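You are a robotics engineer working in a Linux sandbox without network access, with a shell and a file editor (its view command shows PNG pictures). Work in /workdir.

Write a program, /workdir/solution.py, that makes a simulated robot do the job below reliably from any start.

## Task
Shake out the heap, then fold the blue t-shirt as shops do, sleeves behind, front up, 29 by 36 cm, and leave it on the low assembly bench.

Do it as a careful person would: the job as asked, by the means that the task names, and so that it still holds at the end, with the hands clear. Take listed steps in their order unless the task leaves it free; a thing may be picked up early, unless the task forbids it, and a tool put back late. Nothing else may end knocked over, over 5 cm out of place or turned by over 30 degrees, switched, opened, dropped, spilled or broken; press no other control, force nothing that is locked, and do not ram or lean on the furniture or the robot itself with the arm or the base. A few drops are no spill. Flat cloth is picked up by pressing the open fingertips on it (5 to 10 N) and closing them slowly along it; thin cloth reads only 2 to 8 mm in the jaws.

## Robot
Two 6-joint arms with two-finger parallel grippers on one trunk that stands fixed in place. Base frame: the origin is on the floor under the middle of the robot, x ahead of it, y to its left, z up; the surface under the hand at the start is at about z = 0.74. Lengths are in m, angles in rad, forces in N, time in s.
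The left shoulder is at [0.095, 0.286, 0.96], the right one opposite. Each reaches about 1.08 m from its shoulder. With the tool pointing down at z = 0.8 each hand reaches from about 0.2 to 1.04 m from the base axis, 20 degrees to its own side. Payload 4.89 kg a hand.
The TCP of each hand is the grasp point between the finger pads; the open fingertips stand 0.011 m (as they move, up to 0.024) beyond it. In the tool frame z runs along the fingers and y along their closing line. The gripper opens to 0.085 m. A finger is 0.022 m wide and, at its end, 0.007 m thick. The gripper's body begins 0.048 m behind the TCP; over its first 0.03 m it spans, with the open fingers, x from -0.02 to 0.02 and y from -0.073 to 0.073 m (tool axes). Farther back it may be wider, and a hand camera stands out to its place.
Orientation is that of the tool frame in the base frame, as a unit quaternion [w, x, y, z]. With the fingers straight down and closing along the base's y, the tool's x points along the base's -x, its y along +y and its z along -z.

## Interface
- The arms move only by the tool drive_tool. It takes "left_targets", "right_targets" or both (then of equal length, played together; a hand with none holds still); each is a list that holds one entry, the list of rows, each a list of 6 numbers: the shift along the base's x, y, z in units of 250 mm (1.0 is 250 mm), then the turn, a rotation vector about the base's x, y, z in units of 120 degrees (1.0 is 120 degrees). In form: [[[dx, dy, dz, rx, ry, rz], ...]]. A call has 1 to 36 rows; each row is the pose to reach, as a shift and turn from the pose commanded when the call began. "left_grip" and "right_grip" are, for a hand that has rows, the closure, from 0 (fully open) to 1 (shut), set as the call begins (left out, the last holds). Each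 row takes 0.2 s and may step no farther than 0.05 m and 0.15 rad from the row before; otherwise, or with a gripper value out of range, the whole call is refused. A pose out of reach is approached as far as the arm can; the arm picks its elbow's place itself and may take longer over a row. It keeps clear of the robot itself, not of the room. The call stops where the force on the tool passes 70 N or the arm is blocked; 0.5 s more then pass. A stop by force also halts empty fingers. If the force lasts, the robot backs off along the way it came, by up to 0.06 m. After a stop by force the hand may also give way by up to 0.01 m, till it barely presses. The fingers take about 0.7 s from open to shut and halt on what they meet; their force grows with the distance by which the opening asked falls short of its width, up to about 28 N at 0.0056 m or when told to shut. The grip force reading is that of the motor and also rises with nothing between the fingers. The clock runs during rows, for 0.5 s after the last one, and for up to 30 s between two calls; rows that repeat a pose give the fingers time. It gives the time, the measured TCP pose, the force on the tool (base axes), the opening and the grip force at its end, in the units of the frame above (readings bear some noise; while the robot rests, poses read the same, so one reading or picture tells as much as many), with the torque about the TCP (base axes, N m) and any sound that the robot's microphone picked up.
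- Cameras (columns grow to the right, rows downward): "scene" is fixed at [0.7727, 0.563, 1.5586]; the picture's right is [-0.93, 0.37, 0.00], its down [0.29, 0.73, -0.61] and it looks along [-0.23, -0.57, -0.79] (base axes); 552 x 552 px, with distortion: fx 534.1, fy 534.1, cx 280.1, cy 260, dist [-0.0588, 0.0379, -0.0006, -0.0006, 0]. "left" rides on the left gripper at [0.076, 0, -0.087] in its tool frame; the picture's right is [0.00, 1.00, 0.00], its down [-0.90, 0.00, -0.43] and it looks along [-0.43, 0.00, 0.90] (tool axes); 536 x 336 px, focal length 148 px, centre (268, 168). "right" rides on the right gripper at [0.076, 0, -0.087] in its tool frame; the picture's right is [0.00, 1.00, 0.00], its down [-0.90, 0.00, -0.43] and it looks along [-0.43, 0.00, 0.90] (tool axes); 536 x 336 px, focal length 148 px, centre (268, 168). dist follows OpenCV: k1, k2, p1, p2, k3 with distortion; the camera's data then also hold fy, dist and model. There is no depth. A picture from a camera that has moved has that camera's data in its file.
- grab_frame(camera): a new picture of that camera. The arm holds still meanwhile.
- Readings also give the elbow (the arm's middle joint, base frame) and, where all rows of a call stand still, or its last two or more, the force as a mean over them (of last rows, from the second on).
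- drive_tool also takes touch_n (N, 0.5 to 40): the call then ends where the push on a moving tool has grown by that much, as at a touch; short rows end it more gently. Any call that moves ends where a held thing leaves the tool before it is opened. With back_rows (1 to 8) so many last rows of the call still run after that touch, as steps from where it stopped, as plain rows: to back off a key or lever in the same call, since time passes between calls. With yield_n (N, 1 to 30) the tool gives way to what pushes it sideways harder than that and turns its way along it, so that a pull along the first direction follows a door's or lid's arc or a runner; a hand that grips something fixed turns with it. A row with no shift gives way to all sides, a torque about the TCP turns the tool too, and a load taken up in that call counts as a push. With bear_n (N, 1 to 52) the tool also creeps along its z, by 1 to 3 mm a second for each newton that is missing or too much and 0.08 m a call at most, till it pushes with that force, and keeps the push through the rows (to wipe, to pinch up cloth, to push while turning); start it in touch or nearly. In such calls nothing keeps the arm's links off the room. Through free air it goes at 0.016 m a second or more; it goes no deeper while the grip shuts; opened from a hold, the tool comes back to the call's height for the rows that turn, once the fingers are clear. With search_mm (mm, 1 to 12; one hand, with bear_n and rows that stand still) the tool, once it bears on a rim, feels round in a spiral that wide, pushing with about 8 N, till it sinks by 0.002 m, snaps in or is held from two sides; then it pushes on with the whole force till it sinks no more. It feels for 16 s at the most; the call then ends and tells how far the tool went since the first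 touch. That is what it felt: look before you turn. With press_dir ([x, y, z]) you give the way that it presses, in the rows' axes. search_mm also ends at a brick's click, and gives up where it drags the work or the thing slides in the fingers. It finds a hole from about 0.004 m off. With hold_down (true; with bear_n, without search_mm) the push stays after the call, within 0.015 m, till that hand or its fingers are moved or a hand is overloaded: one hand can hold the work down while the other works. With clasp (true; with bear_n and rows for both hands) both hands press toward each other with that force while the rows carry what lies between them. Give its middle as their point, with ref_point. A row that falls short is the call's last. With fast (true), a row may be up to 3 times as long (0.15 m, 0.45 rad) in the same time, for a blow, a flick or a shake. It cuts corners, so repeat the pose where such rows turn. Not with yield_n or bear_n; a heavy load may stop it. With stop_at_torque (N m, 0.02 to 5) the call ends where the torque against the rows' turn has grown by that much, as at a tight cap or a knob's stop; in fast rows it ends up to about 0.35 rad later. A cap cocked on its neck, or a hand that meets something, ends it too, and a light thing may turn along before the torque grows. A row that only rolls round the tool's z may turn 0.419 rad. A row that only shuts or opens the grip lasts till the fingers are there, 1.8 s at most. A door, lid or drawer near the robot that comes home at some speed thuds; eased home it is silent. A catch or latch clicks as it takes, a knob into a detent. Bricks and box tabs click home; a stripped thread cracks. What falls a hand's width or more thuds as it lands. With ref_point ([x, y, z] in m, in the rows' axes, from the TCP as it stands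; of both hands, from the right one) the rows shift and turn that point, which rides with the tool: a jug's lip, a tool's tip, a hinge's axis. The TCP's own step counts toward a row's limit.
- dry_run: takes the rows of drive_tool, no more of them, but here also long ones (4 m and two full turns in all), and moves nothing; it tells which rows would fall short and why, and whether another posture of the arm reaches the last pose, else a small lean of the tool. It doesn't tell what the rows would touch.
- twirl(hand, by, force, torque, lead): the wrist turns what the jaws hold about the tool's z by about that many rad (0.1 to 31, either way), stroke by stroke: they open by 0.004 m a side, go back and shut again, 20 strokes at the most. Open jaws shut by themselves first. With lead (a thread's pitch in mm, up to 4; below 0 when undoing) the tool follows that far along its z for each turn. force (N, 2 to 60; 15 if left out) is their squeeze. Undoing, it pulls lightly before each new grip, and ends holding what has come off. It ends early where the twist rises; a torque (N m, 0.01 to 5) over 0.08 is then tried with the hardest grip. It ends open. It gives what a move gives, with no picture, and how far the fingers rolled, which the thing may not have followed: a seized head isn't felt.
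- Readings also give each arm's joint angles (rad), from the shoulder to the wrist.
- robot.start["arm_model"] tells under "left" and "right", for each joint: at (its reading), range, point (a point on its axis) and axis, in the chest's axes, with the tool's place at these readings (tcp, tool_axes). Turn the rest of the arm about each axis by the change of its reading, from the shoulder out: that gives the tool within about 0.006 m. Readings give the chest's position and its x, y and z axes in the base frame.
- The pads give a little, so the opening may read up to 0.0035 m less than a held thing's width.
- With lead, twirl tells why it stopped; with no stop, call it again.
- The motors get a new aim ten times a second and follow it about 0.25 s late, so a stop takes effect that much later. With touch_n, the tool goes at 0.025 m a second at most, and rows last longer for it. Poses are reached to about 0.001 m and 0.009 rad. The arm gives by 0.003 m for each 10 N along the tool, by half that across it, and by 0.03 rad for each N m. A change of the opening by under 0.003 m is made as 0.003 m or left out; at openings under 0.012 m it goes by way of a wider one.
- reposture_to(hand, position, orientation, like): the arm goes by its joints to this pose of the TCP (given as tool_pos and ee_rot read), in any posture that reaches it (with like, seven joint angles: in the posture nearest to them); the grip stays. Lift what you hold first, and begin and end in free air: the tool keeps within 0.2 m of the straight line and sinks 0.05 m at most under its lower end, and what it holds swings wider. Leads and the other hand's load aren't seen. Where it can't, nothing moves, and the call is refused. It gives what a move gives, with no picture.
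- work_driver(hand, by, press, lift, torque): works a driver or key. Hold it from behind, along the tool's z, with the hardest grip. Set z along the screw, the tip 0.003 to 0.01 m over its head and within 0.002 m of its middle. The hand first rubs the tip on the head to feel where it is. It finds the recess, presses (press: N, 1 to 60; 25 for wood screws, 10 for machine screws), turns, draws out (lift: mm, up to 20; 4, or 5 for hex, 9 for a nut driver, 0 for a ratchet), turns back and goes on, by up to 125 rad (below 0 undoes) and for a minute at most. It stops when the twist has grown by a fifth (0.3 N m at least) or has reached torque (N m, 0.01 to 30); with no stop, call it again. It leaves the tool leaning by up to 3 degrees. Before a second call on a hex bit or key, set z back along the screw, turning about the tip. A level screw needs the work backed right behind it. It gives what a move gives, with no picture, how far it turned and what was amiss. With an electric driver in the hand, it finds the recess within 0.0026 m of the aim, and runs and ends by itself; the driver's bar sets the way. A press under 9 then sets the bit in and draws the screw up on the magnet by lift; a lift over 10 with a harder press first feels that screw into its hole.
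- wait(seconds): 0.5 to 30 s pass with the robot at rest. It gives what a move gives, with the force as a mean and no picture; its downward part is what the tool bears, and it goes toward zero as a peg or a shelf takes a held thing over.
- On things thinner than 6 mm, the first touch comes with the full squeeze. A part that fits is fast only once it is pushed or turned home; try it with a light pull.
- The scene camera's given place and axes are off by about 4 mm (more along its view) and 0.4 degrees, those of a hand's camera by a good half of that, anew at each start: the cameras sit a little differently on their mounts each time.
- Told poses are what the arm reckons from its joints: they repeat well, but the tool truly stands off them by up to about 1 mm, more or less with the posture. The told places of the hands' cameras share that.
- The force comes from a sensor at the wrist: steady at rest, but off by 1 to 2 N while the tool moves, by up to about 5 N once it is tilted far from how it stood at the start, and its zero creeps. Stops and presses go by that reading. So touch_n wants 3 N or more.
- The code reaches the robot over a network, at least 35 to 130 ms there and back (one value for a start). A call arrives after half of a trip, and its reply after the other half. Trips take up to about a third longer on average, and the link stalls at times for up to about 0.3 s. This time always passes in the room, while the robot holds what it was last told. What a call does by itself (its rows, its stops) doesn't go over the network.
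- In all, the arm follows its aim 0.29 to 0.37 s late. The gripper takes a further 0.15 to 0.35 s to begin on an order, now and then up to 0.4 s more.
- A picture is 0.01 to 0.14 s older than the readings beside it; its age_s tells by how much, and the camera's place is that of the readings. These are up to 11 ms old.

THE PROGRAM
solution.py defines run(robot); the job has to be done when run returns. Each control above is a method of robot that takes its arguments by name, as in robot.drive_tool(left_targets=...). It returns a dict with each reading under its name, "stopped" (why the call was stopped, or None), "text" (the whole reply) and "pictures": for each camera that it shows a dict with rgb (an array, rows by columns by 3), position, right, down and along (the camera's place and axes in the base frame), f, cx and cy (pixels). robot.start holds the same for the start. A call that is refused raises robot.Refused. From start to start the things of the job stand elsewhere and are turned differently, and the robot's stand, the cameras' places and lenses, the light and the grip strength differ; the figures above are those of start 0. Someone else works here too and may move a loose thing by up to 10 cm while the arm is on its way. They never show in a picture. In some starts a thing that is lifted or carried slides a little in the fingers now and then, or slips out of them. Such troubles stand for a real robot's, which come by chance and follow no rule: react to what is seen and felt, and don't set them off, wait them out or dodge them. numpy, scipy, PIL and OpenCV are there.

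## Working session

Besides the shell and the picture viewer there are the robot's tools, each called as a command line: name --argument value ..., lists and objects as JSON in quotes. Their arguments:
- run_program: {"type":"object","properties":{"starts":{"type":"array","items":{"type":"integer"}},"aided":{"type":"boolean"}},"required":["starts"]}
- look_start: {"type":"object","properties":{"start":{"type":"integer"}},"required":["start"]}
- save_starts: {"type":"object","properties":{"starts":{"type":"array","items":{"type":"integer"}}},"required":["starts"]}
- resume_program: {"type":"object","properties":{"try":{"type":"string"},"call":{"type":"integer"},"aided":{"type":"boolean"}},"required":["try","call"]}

Start 0 reads:
time_s: 0.0
left_tool_pos: [0.5588, 0.411, 0.9881]
left_ee_rot: [-0.001, 0.0, 1.0, 0.0]
left_force: [0.0, 0.0, 0.0]
left_torque: [0.0, 0.0, 0.0]
left_gripper_width: 0.0852
left_gripper_force: 0.0
left_joint angles: [-0.253, 0.047, 0.0, 1.927, 1.974, 1.571, -0.253]
left_elbow: [0.081, 0.418, 1.3851]
right_tool_pos: [0.542, -0.1411, 1.0334]
right_ee_rot: [0.0, -0.001, 1.0, 0.0]
right_force: [0.0, 0.0, 0.0]
right_torque: [0.0, 0.0, 0.0]
right_gripper_width: 0.0852
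right_gripper_force: 0.1
right_joint angles: [0.281, 0.148, 0.0, 1.693, 1.841, 1.571, 0.279]
right_elbow: [0.119, -0.3961, 1.3799]
chest position: [0.0, -0.0, 0.9601]
chest axes: [[1.0, 0.0, 0.0], [0.0, 1.0, 0.0], [0.0, 0.0, 1.0]]
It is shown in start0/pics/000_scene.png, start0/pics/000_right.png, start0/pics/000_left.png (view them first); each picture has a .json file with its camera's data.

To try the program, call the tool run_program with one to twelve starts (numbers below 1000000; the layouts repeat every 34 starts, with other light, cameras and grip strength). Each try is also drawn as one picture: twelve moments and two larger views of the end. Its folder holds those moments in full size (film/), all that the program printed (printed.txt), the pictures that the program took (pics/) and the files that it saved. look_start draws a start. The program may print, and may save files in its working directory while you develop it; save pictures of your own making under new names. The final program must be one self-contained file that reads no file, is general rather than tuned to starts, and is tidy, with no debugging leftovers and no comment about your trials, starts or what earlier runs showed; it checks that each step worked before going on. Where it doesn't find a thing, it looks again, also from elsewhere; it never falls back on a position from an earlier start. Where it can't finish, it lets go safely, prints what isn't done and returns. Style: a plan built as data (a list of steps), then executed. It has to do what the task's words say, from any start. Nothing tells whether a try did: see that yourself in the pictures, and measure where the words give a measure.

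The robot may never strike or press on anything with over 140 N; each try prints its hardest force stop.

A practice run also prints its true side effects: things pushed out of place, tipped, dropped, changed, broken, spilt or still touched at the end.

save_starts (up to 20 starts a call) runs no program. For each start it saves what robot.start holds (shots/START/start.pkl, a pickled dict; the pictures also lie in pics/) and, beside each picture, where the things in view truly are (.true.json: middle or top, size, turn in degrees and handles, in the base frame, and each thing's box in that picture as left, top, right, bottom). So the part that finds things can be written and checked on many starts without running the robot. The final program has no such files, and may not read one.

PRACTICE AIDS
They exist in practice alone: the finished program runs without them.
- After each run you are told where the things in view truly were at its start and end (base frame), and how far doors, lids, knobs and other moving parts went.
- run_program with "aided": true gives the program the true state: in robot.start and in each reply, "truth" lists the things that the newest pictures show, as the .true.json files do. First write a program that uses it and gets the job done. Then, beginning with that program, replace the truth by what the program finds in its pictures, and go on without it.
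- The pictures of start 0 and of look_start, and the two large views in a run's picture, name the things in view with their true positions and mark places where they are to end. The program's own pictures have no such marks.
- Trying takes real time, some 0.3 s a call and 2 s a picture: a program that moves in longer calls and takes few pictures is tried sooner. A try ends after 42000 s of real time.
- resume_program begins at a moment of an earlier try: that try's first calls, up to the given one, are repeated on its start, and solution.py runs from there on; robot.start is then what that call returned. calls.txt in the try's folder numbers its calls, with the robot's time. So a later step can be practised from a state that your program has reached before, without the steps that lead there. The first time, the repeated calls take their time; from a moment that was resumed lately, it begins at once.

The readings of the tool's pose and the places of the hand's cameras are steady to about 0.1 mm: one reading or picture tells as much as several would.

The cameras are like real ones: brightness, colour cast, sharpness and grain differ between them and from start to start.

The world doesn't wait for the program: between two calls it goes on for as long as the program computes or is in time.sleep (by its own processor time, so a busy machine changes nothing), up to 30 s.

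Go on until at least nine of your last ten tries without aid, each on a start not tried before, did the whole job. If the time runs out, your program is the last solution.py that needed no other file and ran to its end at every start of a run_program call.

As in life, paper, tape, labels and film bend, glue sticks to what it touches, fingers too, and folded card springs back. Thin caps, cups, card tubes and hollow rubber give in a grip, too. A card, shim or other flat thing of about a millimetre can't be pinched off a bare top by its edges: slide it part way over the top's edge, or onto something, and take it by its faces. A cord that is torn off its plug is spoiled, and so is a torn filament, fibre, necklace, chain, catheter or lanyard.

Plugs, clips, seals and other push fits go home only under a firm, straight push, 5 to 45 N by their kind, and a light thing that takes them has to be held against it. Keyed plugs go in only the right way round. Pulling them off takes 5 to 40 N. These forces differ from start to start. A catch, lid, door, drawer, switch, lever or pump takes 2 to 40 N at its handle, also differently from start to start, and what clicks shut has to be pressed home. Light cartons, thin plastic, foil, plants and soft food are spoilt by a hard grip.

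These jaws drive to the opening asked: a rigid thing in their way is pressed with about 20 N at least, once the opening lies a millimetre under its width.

```bash
cd /workdir; ls -laR . | head -50; cat start0/pics/*.json; nproc; free -g; python3 -V; pip list 2>/dev/null
```

```text
.:
total 16
drwxr-xr-x  4 agent agent 4096 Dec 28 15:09 .
drwxr-xr-x 22 root  root  4096 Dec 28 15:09 ..
drwxr-xr-x  2 agent agent 4096 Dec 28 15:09 pics
drwxr-xr-x  3 agent agent 4096 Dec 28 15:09 start0

./pics:
total 8
drwxr-xr-x 2 agent agent 4096 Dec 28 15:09 .
drwxr-xr-x 4 agent agent 4096 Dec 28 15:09 ..

./start0:
total 12
drwxr-xr-x 3 agent agent 4096 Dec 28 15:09 .
drwxr-xr-x 4 agent agent 4096 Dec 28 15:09 ..
drwxr-xr-x 2 agent agent 4096 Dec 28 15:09 pics

./start0/pics:
total 984
drwxr-xr-x 2 agent agent   4096 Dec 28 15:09 .
drwxr-xr-x 3 agent agent   4096 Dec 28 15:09 ..
-rw-r--r-- 1 agent agent    195 Jan  1  1970 000_left.json
-rw-r--r-- 1 agent agent 265123 Jan  1  1970 000_left.png
-rw-r--r-- 1 agent agent    197 Jan  1  1970 000_right.json
-rw-r--r-- 1 agent agent 273765 Jan  1  1970 000_right.png
-rw-r--r-- 1 agent agent    277 Jan  1  1970 000_scene.json
-rw-r--r-- 1 agent agent 443795 Jan  1  1970 000_scene.png
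{"position": [0.4842, 0.411, 1.0755], "right": [0.0002, 1.0, -0.0013], "down": [0.9033, 0.0004, 0.4291], "along": [0.4291, -0.0012, -0.9033], "f": 148.5, "cx": 268.0, "cy": 168.0, "age_s": 0.024}{"position": [0.4668, -0.1414, 1.1212], "right": [-0.002, 1.0, -0.0013], "down": [0.9029, 0.0024, 0.4299], "along": [0.4299, -0.0004, -0.9029], "f": 148.5, "cx": 268.0, "cy": 168.0, "age_s": 0.039}{"position": [0.7727, 0.563, 1.5586], "right": [-0.9297, 0.3683, 0.0], "down": [0.2904, 0.7333, -0.6148], "along": [-0.2264, -0.5716, -0.7887], "f": 534.1, "cx": 280.1, "cy": 260.0, "fy": 534.1, "dist": [-0.0588, 0.0379, -0.0006, -0.0006, 0], "model": "radial", "age_s": 0.042}2
               total        used        free      shared  buff/cache   available
Mem:               3           0           3           0           0           3
Swap:              0           0           0
Python 3.13.15
```

View /workdir/start0/pics/000_scene.png

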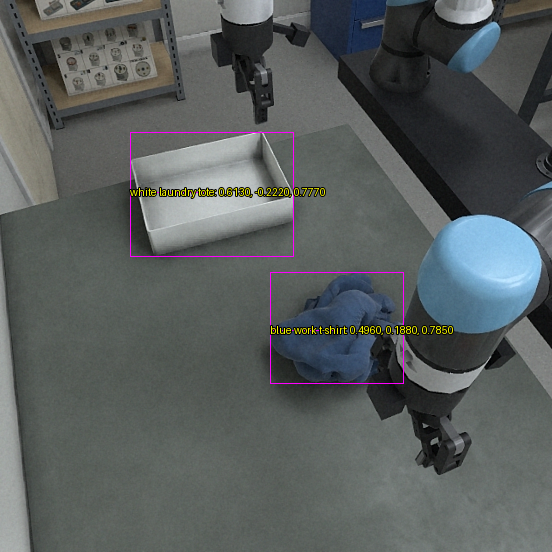

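View /workdir/start0/pics/000_right.png

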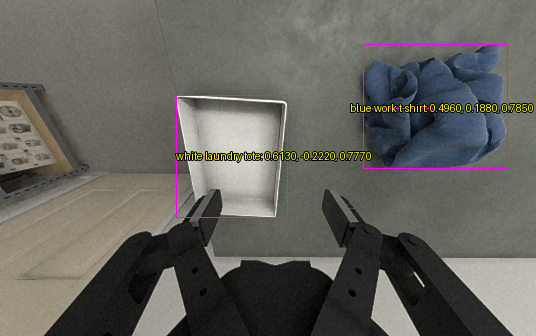

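View /workdir/start0/pics/000_left.png

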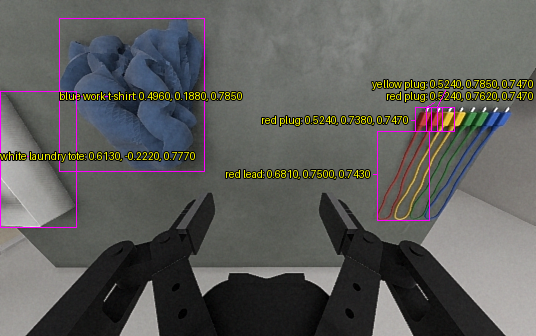

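save_starts --starts '[0,1,2,3,4,5,6,7,8,9,10,11,12,13,14,15,16,17,18,19]'

```text
shots/0: start.pkl, pics/000_scene.true.json, pics/000_right.true.json, pics/000_left.true.json
shots/1: start.pkl, pics/000_scene.true.json, pics/000_right.true.json, pics/000_left.true.json
shots/2: start.pkl, pics/000_scene.true.json, pics/000_right.true.json, pics/000_left.true.json
shots/3: start.pkl, pics/000_scene.true.json, pics/000_right.true.json, pics/000_left.true.json
shots/4: start.pkl, pics/000_scene.true.json, pics/000_right.true.json, pics/000_left.true.json
shots/5: start.pkl, pics/000_scene.true.json, pics/000_right.true.json, pics/000_left.true.json
shots/6: start.pkl, pics/000_scene.true.json, pics/000_right.true.json, pics/000_left.true.json
shots/7: start.pkl, pics/000_scene.true.json, pics/000_right.true.json, pics/000_left.true.json
shots/8: start.pkl, pics/000_scene.true.json, pics/000_right.true.json, pics/000_left.true.json
shots/9: start.pkl, pics/000_scene.true.json, pics/000_right.true.json, pics/000_left.true.json
shots/10: start.pkl, pics/000_scene.true.json, pics/000_right.true.json, pics/000_left.true.json
shots/11: start.pkl, pics/000_scene.true.json, pics/000_right.true.json, pics/000_left.true.json
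shots/12: start.pkl, pics/000_scene.true.json, pics/000_right.true.json, pics/000_left.true.json
shots/13: start.pkl, pics/000_scene.true.json, pics/000_right.true.json, pics/000_left.true.json
shots/14: start.pkl, pics/000_scene.true.json, pics/000_right.true.json, pics/000_left.true.json
shots/15: start.pkl, pics/000_scene.true.json, pics/000_right.true.json, pics/000_left.true.json
shots/16: start.pkl, pics/000_scene.true.json, pics/000_right.true.json, pics/000_left.true.json
shots/17: start.pkl, pics/000_scene.true.json, pics/000_right.true.json, pics/000_left.true.json
shots/18: start.pkl, pics/000_scene.true.json, pics/000_right.true.json, pics/000_left.true.json
shots/19: start.pkl, pics/000_scene.true.json, pics/000_right.true.json, pics/000_left.true.json
```

```bash
cd /workdir; ls -R . | head -40; python3 -c "
import numpy, scipy, cv2, PIL; print(numpy.__version__, scipy.__version__, cv2.__version__, PIL.__version__)"; python3 -c "import torch"; python3 -c "import mujoco"; python3 -c "import numba"; python3 -c "import matplotlib"; which gcc g++ cc clang rustc go; ls $(python3 -c "import numpy,os;print(os.path.dirname(os.path.dirname(numpy.__file__)))")
```

```text
.:
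pics
shots
start0

./pics:

./shots:
0
1
10
11
12
13
14
15
16
17
18
19
2
3
4
5
6
7
8
9

./shots/0:
pics
start.pkl

./shots/0/pics:
000_left.json
000_left.png
000_left.true.json
000_right.json
000_right.png
000_right.true.json
2.3.5 1.16.1 4.12.0 12.3.0
OpenGL
PIL
__pycache__
absl
absl_py-2.2.2.dist-info
etils
etils-1.12.0.dist-info
fsspec
fsspec-2024.12.0.dist-info
glfw
glfw-2.10.0.dist-info
importlib_resources
importlib_resources-6.4.4.dist-info
mujoco
mujoco-3.10.0.dist-info
mujoco.libs
numpy
numpy-2.3.5.dist-info
numpy.libs
pillow-12.3.0.dist-info
pillow.libs
pyopengl-3.1.10.dist-info
scipy
scipy-1.16.1.dist-info
scipy.libs
typing_extensions-4.15.0.dist-info
typing_extensions.py
zipp
zipp-3.21.0.dist-infoTraceback (most recent call last):
  File "<string>", line 1, in <module>
    import torch
ModuleNotFoundError: No module named 'torch'
Traceback (most recent call last):
  File "<string>", line 1, in <module>
    import numba
ModuleNotFoundError: No module named 'numba'
Traceback (most recent call last):
  File "<string>", line 1, in <module>
    import matplotlib
ModuleNotFoundError: No module named 'matplotlib'
which: no gcc in (/usr/local/sbin:/usr/local/bin:/usr/sbin:/usr/bin:/sbin:/bin)
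which: no g++ in (/usr/local/sbin:/usr/local/bin:/usr/sbin:/usr/bin:/sbin:/bin)
which: no cc in (/usr/local/sbin:/usr/local/bin:/usr/sbin:/usr/bin:/sbin:/bin)
which: no clang in (/usr/local/sbin:/usr/local/bin:/usr/sbin:/usr/bin:/sbin:/bin)
which: no rustc in (/usr/local/sbin:/usr/local/bin:/usr/sbin:/usr/bin:/sbin:/bin)
which: no go in (/usr/local/sbin:/usr/local/bin:/usr/sbin:/usr/bin:/sbin:/bin)
```

save_starts --starts '[20,21,22,23,24,25,26,27,28,29,30,31,32,33]'

```text
shots/20: start.pkl, pics/000_scene.true.json, pics/000_right.true.json, pics/000_left.true.json
shots/21: start.pkl, pics/000_scene.true.json, pics/000_right.true.json, pics/000_left.true.json
shots/22: start.pkl, pics/000_scene.true.json, pics/000_right.true.json, pics/000_left.true.json
shots/23: start.pkl, pics/000_scene.true.json, pics/000_right.true.json, pics/000_left.true.json
shots/24: start.pkl, pics/000_scene.true.json, pics/000_right.true.json, pics/000_left.true.json
shots/25: start.pkl, pics/000_scene.true.json, pics/000_right.true.json, pics/000_left.true.json
shots/26: start.pkl, pics/000_scene.true.json, pics/000_right.true.json, pics/000_left.true.json
shots/27: start.pkl, pics/000_scene.true.json, pics/000_right.true.json, pics/000_left.true.json
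shots/28: start.pkl, pics/000_scene.true.json, pics/000_right.true.json, pics/000_left.true.json
shots/29: start.pkl, pics/000_scene.true.json, pics/000_right.true.json, pics/000_left.true.json
shots/30: start.pkl, pics/000_scene.true.json, pics/000_right.true.json, pics/000_left.true.json
shots/31: start.pkl, pics/000_scene.true.json, pics/000_right.true.json, pics/000_left.true.json
shots/32: start.pkl, pics/000_scene.true.json, pics/000_right.true.json, pics/000_left.true.json
shots/33: start.pkl, pics/000_scene.true.json, pics/000_right.true.json, pics/000_left.true.json
```

```bash
cd /workdir; cat shots/0/pics/*.true.json; python3 -c "
import pickle
d=pickle.load(open('shots/0/start.pkl','rb'))
for k,v in d.items():
    if k!='pictures': print(k,v)
print({k:list(v) for k,v in d['pictures'].items()})
"
```

```text
{"time_s": 0.0, "things": [{"name": "low assembly bench", "top": [0.635, 0.28, 0.74], "size": [1.26, 0.8], "yaw": -90.0}, {"name": "blue work t-shirt", "centre": [0.496, 0.188, 0.785], "corners": [[0.377, 0.288, 0.772], [0.406, 0.069, 0.75], [0.622, 0.15, 0.791], [0.584, 0.269, 0.837]], "top_z": 0.875, "own_corners": [[0.396, 0.233, 0.742], [0.431, 0.213, 0.742], [0.399, 0.085, 0.755], [0.41, 0.143, 0.742]], "lies_open": 0.13, "neck": [0.563, 0.169, 0.807], "box": [59, 18, 204, 171]}, {"name": "white laundry tote", "centre": [0.613, -0.222, 0.777], "size": [0.29, 0.212, 0.075], "yaw": 177.0, "tilt": 0, "foot_top_z": [0.74, 0.815], "box": [0, 91, 76, 227]}, {"name": "red plug", "centre": [0.524, 0.738, 0.747], "size": [0.014, 0.014, 0.048], "yaw": -90.0, "tilt": 90, "foot_top_z": [0.74, 0.754], "box": [415, 107, 431, 131]}, {"name": "red plug", "centre": [0.524, 0.762, 0.747], "size": [0.014, 0.014, 0.048], "yaw": -90.0, "tilt": 90, "foot_top_z": [0.74, 0.754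], "box": [426, 107, 442, 131]}, {"name": "red lead", "centre": [0.681, 0.75, 0.743], "corners": [[0.546, 0.762, 0.747], [0.546, 0.738, 0.747], [0.803, 0.737, 0.742], [0.805, 0.765, 0.742]], "top_z": 0.747, "box": [377, 131, 429, 220]}, {"name": "yellow plug", "centre": [0.524, 0.785, 0.747], "size": [0.014, 0.014, 0.048], "yaw": -90.0, "tilt": 90, "foot_top_z": [0.74, 0.754], "box": [437, 107, 454, 131]}]}{"time_s": 0.0, "things": [{"name": "low assembly bench", "top": [0.635, 0.28, 0.74], "size": [1.26, 0.8], "yaw": -90.0}, {"name": "blue work t-shirt", "centre": [0.496, 0.188, 0.785], "corners": [[0.377, 0.288, 0.772], [0.406, 0.069, 0.75], [0.622, 0.15, 0.791], [0.584, 0.269, 0.837]], "top_z": 0.875, "own_corners": [[0.396, 0.233, 0.742], [0.431, 0.213, 0.742], [0.399, 0.085, 0.755], [0.41, 0.143, 0.742]], "lies_open": 0.13, "neck": [0.563, 0.169, 0.807], "box": [363, 44, 507, 168]}, {"name": "white laundry tote", "centre": [0.613, -0.222, 0.777], "size": [0.29, 0.212, 0.075], "yaw": 177.0, "tilt": 0, "foot_top_z": [0.74, 0.815], "box": [176, 95, 287, 217]}, {"name": "red plug", "centre": [0.524, 0.738, 0.747], "size": [0.014, 0.014, 0.048], "yaw": -90.0, "tilt": 90, "foot_top_z": [0.74, 0.754]}, {"name": "red plug", "centre": [0.524, 0.762, 0.747], "size": [0.014, 0.014, 0.048], "yaw": -90.0, "tilt": 90, "foot_top_z": [0.74, 0.754]}, {"name": "red lead", "centre": [0.681, 0.75, 0.743], "corners": [[0.546, 0.762, 0.747], [0.546, 0.738, 0.747], [0.803, 0.737, 0.742], [0.805, 0.765, 0.742]], "top_z": 0.747}, {"name": "yellow plug", "centre": [0.524, 0.785, 0.747], "size": [0.014, 0.014, 0.048], "yaw": -90.0, "tilt": 90, "foot_top_z": [0.74, 0.754]}]}{"time_s": 0.0, "things": [{"name": "low assembly bench", "top": [0.635, 0.28, 0.74], "size": [1.26, 0.8], "yaw": -90.0},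 {"name": "blue work t-shirt", "centre": [0.496, 0.188, 0.785], "corners": [[0.377, 0.288, 0.772], [0.406, 0.069, 0.75], [0.622, 0.15, 0.791], [0.584, 0.269, 0.837]], "top_z": 0.875, "own_corners": [[0.396, 0.233, 0.742], [0.431, 0.213, 0.742], [0.399, 0.085, 0.755], [0.41, 0.143, 0.742]], "lies_open": 0.13, "neck": [0.563, 0.169, 0.807], "box": [270, 272, 403, 383]}, {"name": "white laundry tote", "centre": [0.613, -0.222, 0.777], "size": [0.29, 0.212, 0.075], "yaw": 177.0, "tilt": 0, "foot_top_z": [0.74, 0.815], "box": [130, 132, 293, 256]}, {"name": "red plug", "centre": [0.524, 0.738, 0.747], "size": [0.014, 0.014, 0.048], "yaw": -90.0, "tilt": 90, "foot_top_z": [0.74, 0.754]}, {"name": "red plug", "centre": [0.524, 0.762, 0.747], "size": [0.014, 0.014, 0.048], "yaw": -90.0, "tilt": 90, "foot_top_z": [0.74, 0.754]}, {"name": "red lead", "centre": [0.681, 0.75, 0.743], "corners": [[0.546, 0.762, 0.747], [0.546, 0.738, 0.747], [0.803, 0.737, 0.742], [0.805, 0.765, 0.742]], "top_z": 0.747}, {"name": "yellow plug", "centre": [0.524, 0.785, 0.747], "size": [0.014, 0.014, 0.048], "yaw": -90.0, "tilt": 90, "foot_top_z": [0.74, 0.754]}]}stopped None
text time_s: 0.0
left_tool_pos: [0.5588, 0.411, 0.9881]
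left_ee_rot: [-0.001, 0.0, 1.0, 0.0]
left_force: [0.0, 0.0, 0.0]
left_torque: [0.0, 0.0, 0.0]
left_gripper_width: 0.0852
left_gripper_force: 0.0
left_joint angles: [-0.253, 0.047, 0.0, 1.927, 1.974, 1.571, -0.253]
left_elbow: [0.081, 0.418, 1.3851]
right_tool_pos: [0.542, -0.1411, 1.0334]
right_ee_rot: [0.0, -0.001, 1.0, 0.0]
right_force: [0.0, 0.0, 0.0]
right_torque: [0.0, 0.0, 0.0]
right_gripper_width: 0.0852
right_gripper_force: 0.1
right_joint angles: [0.281, 0.148, 0.0, 1.693, 1.841, 1.571, 0.279]
right_elbow: [0.119, -0.3961, 1.3799]
chest position: [0.0, -0.0, 0.9601]
chest axes: [[1.0, 0.0, 0.0], [0.0, 1.0, 0.0], [0.0, 0.0, 1.0]]
time_s 0.0
left_tool_pos [0.5588, 0.411, 0.9881]
left_ee_rot [-0.001, 0.0, 1.0, 0.0]
left_force [0.0, 0.0, 0.0]
left_torque [0.0, 0.0, 0.0]
left_gripper_width 0.0852
left_gripper_force 0.0
left_joint angles [-0.253, 0.047, 0.0, 1.927, 1.974, 1.571, -0.253]
left_elbow [0.081, 0.418, 1.3851]
right_tool_pos [0.542, -0.1411, 1.0334]
right_ee_rot [0.0, -0.001, 1.0, 0.0]
right_force [0.0, 0.0, 0.0]
right_torque [0.0, 0.0, 0.0]
right_gripper_width 0.0852
right_gripper_force 0.1
right_joint angles [0.281, 0.148, 0.0, 1.693, 1.841, 1.571, 0.279]
right_elbow [0.119, -0.3961, 1.3799]
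chest position [0.0, -0.0, 0.9601]
chest axes [[1.0, 0.0, 0.0], [0.0, 1.0, 0.0], [0.0, 0.0, 1.0]]
arm_model {'left': {'at': [-0.25342, 0.04765, 0.0, 1.92719, 1.97397, 1.57132, -0.25377], 'range': [[-2.96706, 2.96706], [-1.65806, 1.95477], [0.0, 0.0], [0.03491, 2.86234], [-1.15192, 4.76475], [-2.96706, 2.96706], [-3.05433, 3.05433]], 'point': [[0.06, 0.42, 0.0], [0.0946, 0.2864, 0.0], [0.0946, 0.2864, 0.0], [0.0814, 0.4183, 0.4245], [0.4303, 0.5087, 0.2704], [0.4621, 0.3858, 0.2704], [0.5588, 0.4109, 0.1703]], 'axis': [[0.0, 0.0, -1.0], [-0.2508, 0.968, 0.0], [0.0, 0.0, 0.0], [-0.2508, 0.968, 0.0], [0.2508, -0.968, 0.0], [0.968, 0.2508, -0.0009], [0.0011, -0.0003, 1.0]], 'slides': [False, False, False, False, False, False, False], 'tcp': [0.5587, 0.4109, 0.0282], 'tool_axes': [[-1.0, 0.0003, 0.0011], [0.0003, 1.0, 0.0003], [-0.0011, 0.0003, -1.0]]}, 'right': {'at': [0.28152, 0.1487, 0.0, 1.69297, 1.84202, 1.57045, 0.27978], 'range': [[-2.96706, 2.96706], [-1.65806, 1.95477], [0.0, 0.0], [0.03491, 2.86234], [-1.15192, 4.76475], [-2.96706, 2.96706], [-3.05433, 3.05433]], 'point': [[0.06, -0.42, 0.0], [0.0217, -0.2874, 0.0], [0.0217, -0.2874, 0.0], [0.1185, -0.3958, 0.4203], [0.4814, -0.2909, 0.3154], [0.4461, -0.1689, 0.3154], [0.5422, -0.1411, 0.2155]], 'axis': [[0.0, 0.0, 1.0], [-0.2777, 0.9607, 0.0], [0.0, 0.0, 0.0], [-0.2777, 0.9607, 0.0], [0.2777, -0.9607, 0.0], [-0.9607, -0.2777, -0.0004], [0.0003, 0.0005, -1.0]], 'slides': [False, False, False, False, False, False, False], 'tcp': [0.5422, -0.141, 0.0734], 'tool_axes': [[-1.0, -0.0017, -0.0003], [-0.0017, 1.0, 0.0005], [0.0003, 0.0005, -1.0]]}}
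{'scene': ['position', 'right', 'down', 'along', 'f', 'cx', 'cy', 'fy', 'dist', 'model', 'age_s', 'rgb'], 'right': ['position', 'right', 'down', 'along', 'f', 'cx', 'cy', 'age_s', 'rgb'], 'left': ['position', 'right', 'down', 'along', 'f', 'cx', 'cy', 'age_s', 'rgb']}
```

```bash
cd /workdir; mkdir -p dev v; cat > dev/overview.py <<'E'
import pickle, json, numpy as np, cv2
ims=[];hl=[]
for s in range(34):
    d=pickle.load(open(f'shots/{s}/start.pkl','rb'))
    T={}
    for c in ('scene','left','right'):
        for t in json.load(open(f'shots/{s}/pics/000_{c}.true.json'))['things']:
            T[(t['name'],str(t.get('centre')))]=t
    p=d['pictures']['scene']
    print(s,'cam',p['position'],np.round(p['along'],2),p['f'],p['rgb'].shape,d['pictures']['left']['f'],d['pictures']['left']['rgb'].shape, d['chest position'])
    for t in T.values():
        print('    ',t['name'],t.get('centre',t.get('top')),t.get('size'),t.get('yaw'),t.get('lies_open',''))
    im=p['rgb'].copy(); cv2.putText(im,str(s),(5,30),0,1,(255,255,0),2); ims.append(cv2.resize(im,(330,330)))
ims+= [ims[0]*0]*2
for k in range(2):
    cv2.imwrite(f'v/ov{k}.png',np.vstack([np.hstack(ims[k*18+i*6:k*18+i*6+6]) for i in range(3)])[...,::-1])
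E
python3 dev/overview.py
```

```text
0 cam [0.7727 0.563  1.5586] [-0.23 -0.57 -0.79] 534.1 (552, 552, 3) 148.5 (336, 536, 3) [0.0, -0.0, 0.9601]
     low assembly bench [0.635, 0.28, 0.74] [1.26, 0.8] -90.0 
     blue work t-shirt [0.496, 0.188, 0.785] None None 0.13
     white laundry tote [0.613, -0.222, 0.777] [0.29, 0.212, 0.075] 177.0 
     red plug [0.524, 0.738, 0.747] [0.014, 0.014, 0.048] -90.0 
     red plug [0.524, 0.762, 0.747] [0.014, 0.014, 0.048] -90.0 
     red lead [0.681, 0.75, 0.743] None None 
     yellow plug [0.524, 0.785, 0.747] [0.014, 0.014, 0.048] -90.0 
1 cam [ 0.8441 -0.3391  1.495 ] [-0.23  0.68 -0.69] 596.4 (552, 552, 3) 148.5 (336, 536, 3) [-0.0001, -0.0, 0.9599]
     low assembly bench [0.685, 0.28, 0.74] [1.26, 0.8] -90.0 
     blue work t-shirt [0.542, 0.197, 0.785] None None 0.13
     white laundry tote [0.633, -0.179, 0.777] [0.29, 0.212, 0.075] -158.0 
     red plug [0.574, 0.738, 0.747] [0.014, 0.014, 0.048] -90.0 
2 cam [ 0.8754 -0.447   1.7719] [-0.28  0.64 -0.72] 727.8 (552, 552, 3) 148.5 (336, 536, 3) [0.0001, -0.0001, 0.96]
     low assembly bench [0.635, 0.38, 0.74] [1.26, 0.8] -90.0 
     blue work t-shirt [0.496, 0.288, 0.785] None None 0.13
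     white laundry tote [0.537, -0.112, 0.777] [0.29, 0.212, 0.075] -173.0 
     red plug [0.524, 0.838, 0.747] [0.014, 0.014, 0.048] -90.0 
     red plug [0.524, 0.862, 0.747] [0.014, 0.014, 0.048] -90.0 
3 cam [ 0.8905 -0.2224  1.5102] [-0.39  0.59 -0.71] 569.9 (552, 552, 3) 148.5 (336, 536, 3) [-0.0001, -0.0001, 0.9601]
     low assembly bench [0.635, 0.38, 0.74] [1.26, 0.8] -90.0 
     blue work t-shirt [0.494, 0.272, 0.785] None None 0.12
     white laundry tote [0.524, -0.147, 0.777] [0.29, 0.212, 0.075] 178.0 
4 cam [0.0933 0.6316 1.3224] [ 0.64 -0.61 -0.47] 646.5 (552, 552, 3) 148.5 (336, 536, 3) [0.0001, 0.0, 0.9601]
     low assembly bench [0.685, 0.33, 0.74] [1.26, 0.8] -90.0 
     blue work t-shirt [0.546, 0.238, 0.785] None None 0.13
     white laundry tote [0.635, -0.188, 0.777] [0.29, 0.212, 0.075] 171.0 
5 cam [ 0.8907 -0.2231  1.4747] [-0.4   0.62 -0.67] 562.2 (552, 552, 3) 148.5 (336, 536, 3) [-0.0001, 0.0001, 0.9601]
     low assembly bench [0.635, 0.38, 0.74] [1.26, 0.8] -90.0 
     blue work t-shirt [0.496, 0.288, 0.785] None None 0.13
     white laundry tote [0.517, -0.14, 0.777] [0.29, 0.212, 0.075] 164.0 
     red plug [0.524, 0.838, 0.747] [0.014, 0.014, 0.048] -90.0 
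     red plug [0.524, 0.862, 0.747] [0.014, 0.014, 0.048] -90.0 
     yellow plug [0.524, 0.885, 0.747] [0.014, 0.014, 0.048] -90.0 
6 cam [-5.0000e-04  5.9610e-01  1.3259e+00] [ 0.7  -0.49 -0.52] 660.3 (552, 552, 3) 148.5 (336, 536, 3) [0.0, 0.0001, 0.9601]
     low assembly bench [0.635, 0.38, 0.74] [1.26, 0.8] -90.0 
     blue work t-shirt [0.496, 0.288, 0.785] None None 0.13
     white laundry tote [0.715, -0.12, 0.777] [0.29, 0.212, 0.075] -175.0 
7 cam [ 0.8984 -0.6058  1.6414] [-0.21  0.78 -0.59] 727.8 (552, 552, 3) 148.5 (336, 536, 3) [-0.0, -0.0001, 0.9598]
     low assembly bench [0.635, 0.38, 0.74] [1.26, 0.8] -90.0 
     blue work t-shirt [0.492, 0.297, 0.785] None None 0.13
     white laundry tote [0.756, -0.11, 0.777] [0.29, 0.212, 0.075] -177.0 
8 cam [0.0893 0.6851 1.3465] [ 0.6  -0.62 -0.5 ] 543.5 (552, 552, 3) 148.5 (336, 536, 3) [0.0002, 0.0001, 0.96]
     low assembly bench [0.635, 0.38, 0.74] [1.26, 0.8] -90.0 
     blue work t-shirt [0.494, 0.272, 0.785] None None 0.12
     white laundry tote [0.682, -0.086, 0.777] [0.29, 0.212, 0.075] 179.0 
9 cam [ 0.9448 -0.4631  1.3387] [-0.38  0.78 -0.5 ] 582.6 (552, 552, 3) 148.5 (336, 536, 3) [0.0, -0.0, 0.9599]
     low assembly bench [0.685, 0.28, 0.74] [1.26, 0.8] -90.0 
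     blue work t-shirt [0.542, 0.197, 0.785] None None 0.13
     white laundry tote [0.606, -0.235, 0.777] [0.29, 0.212, 0.075] -159.0 
10 cam [0.7257 0.724  1.5535] [-0.18 -0.63 -0.76] 533.3 (552, 552, 3) 148.5 (336, 536, 3) [-0.0, 0.0002, 0.9599]
     low assembly bench [0.635, 0.48, 0.74] [1.26, 0.8] -90.0 
     blue work t-shirt [0.496, 0.388, 0.785] None None 0.13
     white laundry tote [0.674, -0.027, 0.777] [0.29, 0.212, 0.075] 161.0 
11 cam [0.7657 0.6136 1.5713] [-0.17 -0.6  -0.78] 524.7 (552, 552, 3) 148.5 (336, 536, 3) [0.0001, -0.0001, 0.9601]
     low assembly bench [0.685, 0.33, 0.74] [1.26, 0.8] -90.0 
     blue work t-shirt [0.546, 0.238, 0.785] None None 0.13
     white laundry tote [0.737, -0.135, 0.777] [0.29, 0.212, 0.075] 165.0 
     red plug [0.574, 0.788, 0.747] [0.014, 0.014, 0.048] -90.0 
12 cam [0.7888 0.6894 1.5452] [-0.25 -0.63 -0.74] 554.9 (552, 552, 3) 148.5 (336, 536, 3) [-0.0001, -0.0001, 0.9601]
     low assembly bench [0.635, 0.38, 0.74] [1.26, 0.8] -90.0 
     blue work t-shirt [0.492, 0.297, 0.785] None None 0.13
     white laundry tote [0.506, -0.076, 0.777] [0.29, 0.212, 0.075] 170.0 
     red plug [0.524, 0.838, 0.747] [0.014, 0.014, 0.048] -90.0 
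13 cam [0.8381 0.5761 1.5725] [-0.31 -0.56 -0.76] 582.6 (552, 552, 3) 148.5 (336, 536, 3) [0.0001, 0.0, 0.96]
     low assembly bench [0.635, 0.33, 0.74] [1.26, 0.8] -90.0 
     blue work t-shirt [0.492, 0.247, 0.785] None None 0.13
     white laundry tote [0.731, -0.172, 0.777] [0.29, 0.212, 0.075] 172.0 
     red plug [0.524, 0.788, 0.747] [0.014, 0.014, 0.048] -90.0 
     red plug [0.524, 0.812, 0.747] [0.014, 0.014, 0.048] -90.0 
     red lead [0.681, 0.8, 0.743] None None 
     yellow plug [0.524, 0.835, 0.747] [0.014, 0.014, 0.048] -90.0 
     yellow plug [0.524, 0.859, 0.747] [0.014, 0.014, 0.048] -90.0 
14 cam [0.9287 0.503  1.5541] [-0.46 -0.37 -0.81] 604.7 (552, 552, 3) 148.5 (336, 536, 3) [0.0001, -0.0001, 0.9601]
     low assembly bench [0.635, 0.38, 0.74] [1.26, 0.8] -90.0 
     blue work t-shirt [0.494, 0.272, 0.785] None None 0.12
     white laundry tote [0.621, -0.113, 0.777] [0.29, 0.212, 0.075] 164.0 
15 cam [ 0.8535 -0.3734  1.3832] [-0.35  0.75 -0.57] 528.1 (552, 552, 3) 148.5 (336, 536, 3) [0.0001, -0.0, 0.9602]
     low assembly bench [0.635, 0.33, 0.74] [1.26, 0.8] -90.0 
     blue work t-shirt [0.494, 0.222, 0.785] None None 0.12
     white laundry tote [0.739, -0.151, 0.777] [0.29, 0.212, 0.075] 151.0 
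16 cam [0.8162 0.6715 1.5365] [-0.28 -0.62 -0.73] 569.8 (552, 552, 3) 148.5 (336, 536, 3) [-0.0, -0.0001, 0.9599]
     low assembly bench [0.635, 0.38, 0.74] [1.26, 0.8] -90.0 
     blue work t-shirt [0.492, 0.297, 0.785] None None 0.13
     white laundry tote [0.749, -0.109, 0.777] [0.29, 0.212, 0.075] -159.0 
17 cam [ 0.9765 -0.1481  1.5752] [-0.43  0.38 -0.82] 648.8 (552, 552, 3) 148.5 (336, 536, 3) [-0.0, -0.0001, 0.96]
     low assembly bench [0.685, 0.28, 0.74] [1.26, 0.8] -90.0 
     blue work t-shirt [0.546, 0.188, 0.785] None None 0.13
     white laundry tote [0.768, -0.204, 0.777] [0.29, 0.212, 0.075] -157.0 
18 cam [0.9056 0.5995 1.5068] [-0.34 -0.57 -0.75] 678.4 (552, 552, 3) 148.5 (336, 536, 3) [0.0001, 0.0001, 0.96]
     low assembly bench [0.635, 0.33, 0.74] [1.26, 0.8] -90.0 
     blue work t-shirt [0.494, 0.222, 0.785] None None 0.12
     white laundry tote [0.593, -0.104, 0.777] [0.29, 0.212, 0.075] -166.0 
19 cam [0.9285 0.6034 1.5097] [-0.41 -0.55 -0.72] 663.2 (552, 552, 3) 148.5 (336, 536, 3) [0.0001, 0.0001, 0.9599]
     low assembly bench [0.635, 0.38, 0.74] [1.26, 0.8] -90.0 
     blue work t-shirt [0.494, 0.272, 0.785] None None 0.12
     white laundry tote [0.672, -0.071, 0.777] [0.29, 0.212, 0.075] 175.0 
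20 cam [0.9542 0.6165 1.5771] [-0.4  -0.48 -0.78] 472.2 (552, 552, 3) 148.5 (336, 536, 3) [-0.0, 0.0003, 0.96]
     low assembly bench [0.735, 0.38, 0.74] [1.26, 0.8] -90.0 
     blue work t-shirt [0.592, 0.297, 0.785] None None 0.13
     white laundry tote [0.697, -0.109, 0.777] [0.29, 0.212, 0.075] 158.0 
21 cam [0.9326 0.8367 1.8082] [-0.24 -0.58 -0.78] 727.8 (552, 552, 3) 148.5 (336, 536, 3) [-0.0, -0.0001, 0.96]
     low assembly bench [0.685, 0.28, 0.74] [1.26, 0.8] -90.0 
     blue work t-shirt [0.546, 0.188, 0.785] None None 0.13
     white laundry tote [0.76, -0.174, 0.777] [0.29, 0.212, 0.075] -157.0 
     red plug [0.574, 0.738, 0.747] [0.014, 0.014, 0.048] -90.0 
     red plug [0.574, 0.762, 0.747] [0.014, 0.014, 0.048] -90.0 
     yellow plug [0.574, 0.785, 0.747] [0.014, 0.014, 0.048] -90.0 
     red lead [0.731, 0.751, 0.743] None None 
     yellow plug [0.574, 0.809, 0.747] [0.014, 0.014, 0.048] -90.0 
     yellow lead [0.731, 0.798, 0.743] None None 
     green plug [0.574, 0.832, 0.747] [0.014, 0.014, 0.048] -90.0 
     green plug [0.574, 0.856, 0.747] [0.014, 0.014, 0.048] -90.0 
22 cam [0.0451 0.5397 1.3383] [ 0.75 -0.46 -0.48] 550.3 (552, 552, 3) 148.5 (336, 536, 3) [-0.0001, -0.0, 0.9599]
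     low assembly bench [0.685, 0.28, 0.74] [1.26, 0.8] -90.0 
     blue work t-shirt [0.546, 0.188, 0.785] None None 0.13
     white laundry tote [0.625, -0.181, 0.777] [0.29, 0.212, 0.075] -155.0 
     red plug [0.574, 0.738, 0.747] [0.014, 0.014, 0.048] -90.0 
     red plug [0.574, 0.762, 0.747] [0.014, 0.014, 0.048] -90.0 
     yellow plug [0.574, 0.785, 0.747] [0.014, 0.014, 0.048] -90.0 
     red lead [0.731, 0.75, 0.743] None None 
     yellow plug [0.574, 0.809, 0.747] [0.014, 0.014, 0.048] -90.0 
     green plug [0.574, 0.832, 0.747] [0.014, 0.014, 0.048] -90.0 
     yellow lead [0.731, 0.798, 0.743] None None 
23 cam [0.051  0.6022 1.3807] [ 0.63 -0.53 -0.57] 553.0 (552, 552, 3) 148.5 (336, 536, 3) [0.0002, 0.0002, 0.96]
     low assembly bench [0.635, 0.33, 0.74] [1.26, 0.8] -90.0 
     blue work t-shirt [0.494, 0.222, 0.785] None None 0.12
     white laundry tote [0.693, -0.121, 0.777] [0.29, 0.212, 0.075] 174.0 
     red plug [0.524, 0.788, 0.747] [0.014, 0.014, 0.048] -90.0 
     red lead [0.681, 0.8, 0.743] None None 
24 cam [ 0.9145 -0.1807  1.5291] [-0.4   0.5  -0.76] 600.3 (552, 552, 3) 148.5 (336, 536, 3) [-0.0001, -0.0001, 0.96]
     low assembly bench [0.635, 0.38, 0.74] [1.26, 0.8] -90.0 
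     blue work t-shirt [0.496, 0.288, 0.785] None None 0.13
     white laundry tote [0.764, -0.057, 0.777] [0.29, 0.212, 0.075] -172.0 
25 cam [ 0.8932 -0.4249  1.3088] [-0.31  0.84 -0.45] 727.8 (552, 552, 3) 148.5 (336, 536, 3) [0.0, -0.0001, 0.9601]
     low assembly bench [0.635, 0.38, 0.74] [1.26, 0.8] -90.0 
     blue work t-shirt [0.494, 0.272, 0.785] None None 0.12
     white laundry tote [0.521, -0.061, 0.777] [0.29, 0.212, 0.075] 174.0 
26 cam [0.9299 0.7978 1.3636] [-0.34 -0.76 -0.55] 589.1 (552, 552, 3) 148.5 (336, 536, 3) [0.0002, 0.0001, 0.9601]
     low assembly bench [0.685, 0.38, 0.74] [1.26, 0.8] -90.0 
     blue work t-shirt [0.542, 0.297, 0.785] None None 0.13
     white laundry tote [0.651, -0.072, 0.777] [0.29, 0.212, 0.075] -165.0 
27 cam [-0.0344  0.5813  1.3287] [ 0.75 -0.4  -0.52] 598.4 (552, 552, 3) 148.5 (336, 536, 3) [0.0002, -0.0001, 0.9601]
     low assembly bench [0.635, 0.43, 0.74] [1.26, 0.8] -90.0 
     blue work t-shirt [0.494, 0.322, 0.785] None None 0.12
     white laundry tote [0.634, -0.039, 0.777] [0.29, 0.212, 0.075] -175.0 
     red plug [0.524, 0.888, 0.747] [0.014, 0.014, 0.048] -90.0 
     red plug [0.524, 0.912, 0.747] [0.014, 0.014, 0.048] -90.0 
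28 cam [0.0454 0.6482 1.3221] [ 0.64 -0.6  -0.48] 594.8 (552, 552, 3) 148.5 (336, 536, 3) [-0.0001, -0.0002, 0.96]
     low assembly bench [0.635, 0.38, 0.74] [1.26, 0.8] -90.0 
     blue work t-shirt [0.494, 0.272, 0.785] None None 0.12
     white laundry tote [0.553, -0.095, 0.777] [0.29, 0.212, 0.075] -153.0 
29 cam [ 0.9989 -0.1849  1.4927] [-0.4   0.62 -0.68] 549.2 (552, 552, 3) 148.5 (336, 536, 3) [-0.0, -0.0001, 0.9598]
     low assembly bench [0.735, 0.48, 0.74] [1.26, 0.8] -90.0 
     blue work t-shirt [0.594, 0.372, 0.785] None None 0.12
     white laundry tote [0.709, -0.023, 0.777] [0.29, 0.212, 0.075] -166.0 
30 cam [0.8959 0.6437 1.5497] [-0.42 -0.48 -0.77] 529.9 (552, 552, 3) 148.5 (336, 536, 3) [0.0001, 0.0001, 0.96]
     low assembly bench [0.635, 0.43, 0.74] [1.26, 0.8] -90.0 
     blue work t-shirt [0.493, 0.322, 0.785] None None 0.12
     white laundry tote [0.736, -0.007, 0.777] [0.29, 0.212, 0.075] 153.0 
     red plug [0.524, 0.888, 0.747] [0.014, 0.014, 0.048] -90.0 
31 cam [0.9274 1.0518 1.6509] [-0.27 -0.76 -0.59] 727.8 (552, 552, 3) 148.5 (336, 536, 3) [-0.0001, -0.0001, 0.96]
     low assembly bench [0.635, 0.38, 0.74] [1.26, 0.8] -90.0 
     blue work t-shirt [0.496, 0.288, 0.785] None None 0.13
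     white laundry tote [0.532, -0.177, 0.777] [0.29, 0.212, 0.075] 178.0 
     red plug [0.524, 0.838, 0.747] [0.014, 0.014, 0.048] -90.0 
32 cam [ 0.8873 -0.2921  1.5426] [-0.32  0.58 -0.75] 575.4 (552, 552, 3) 148.5 (336, 536, 3) [0.0001, 0.0, 0.9599]
     low assembly bench [0.685, 0.28, 0.74] [1.26, 0.8] -90.0 
     blue work t-shirt [0.542, 0.197, 0.785] None None 0.13
     white laundry tote [0.808, -0.265, 0.777] [0.29, 0.212, 0.075] 172.0 
     red plug [0.574, 0.738, 0.747] [0.014, 0.014, 0.048] -90.0 
33 cam [0.8832 0.4811 1.5804] [-0.39 -0.38 -0.84] 648.9 (552, 552, 3) 148.5 (336, 536, 3) [-0.0001, -0.0002, 0.9601]
     low assembly bench [0.635, 0.38, 0.74] [1.26, 0.8] -90.0 
     blue work t-shirt [0.494, 0.272, 0.785] None None 0.12
     white laundry tote [0.608, -0.085, 0.777] [0.29, 0.212, 0.075] 174.0 
```

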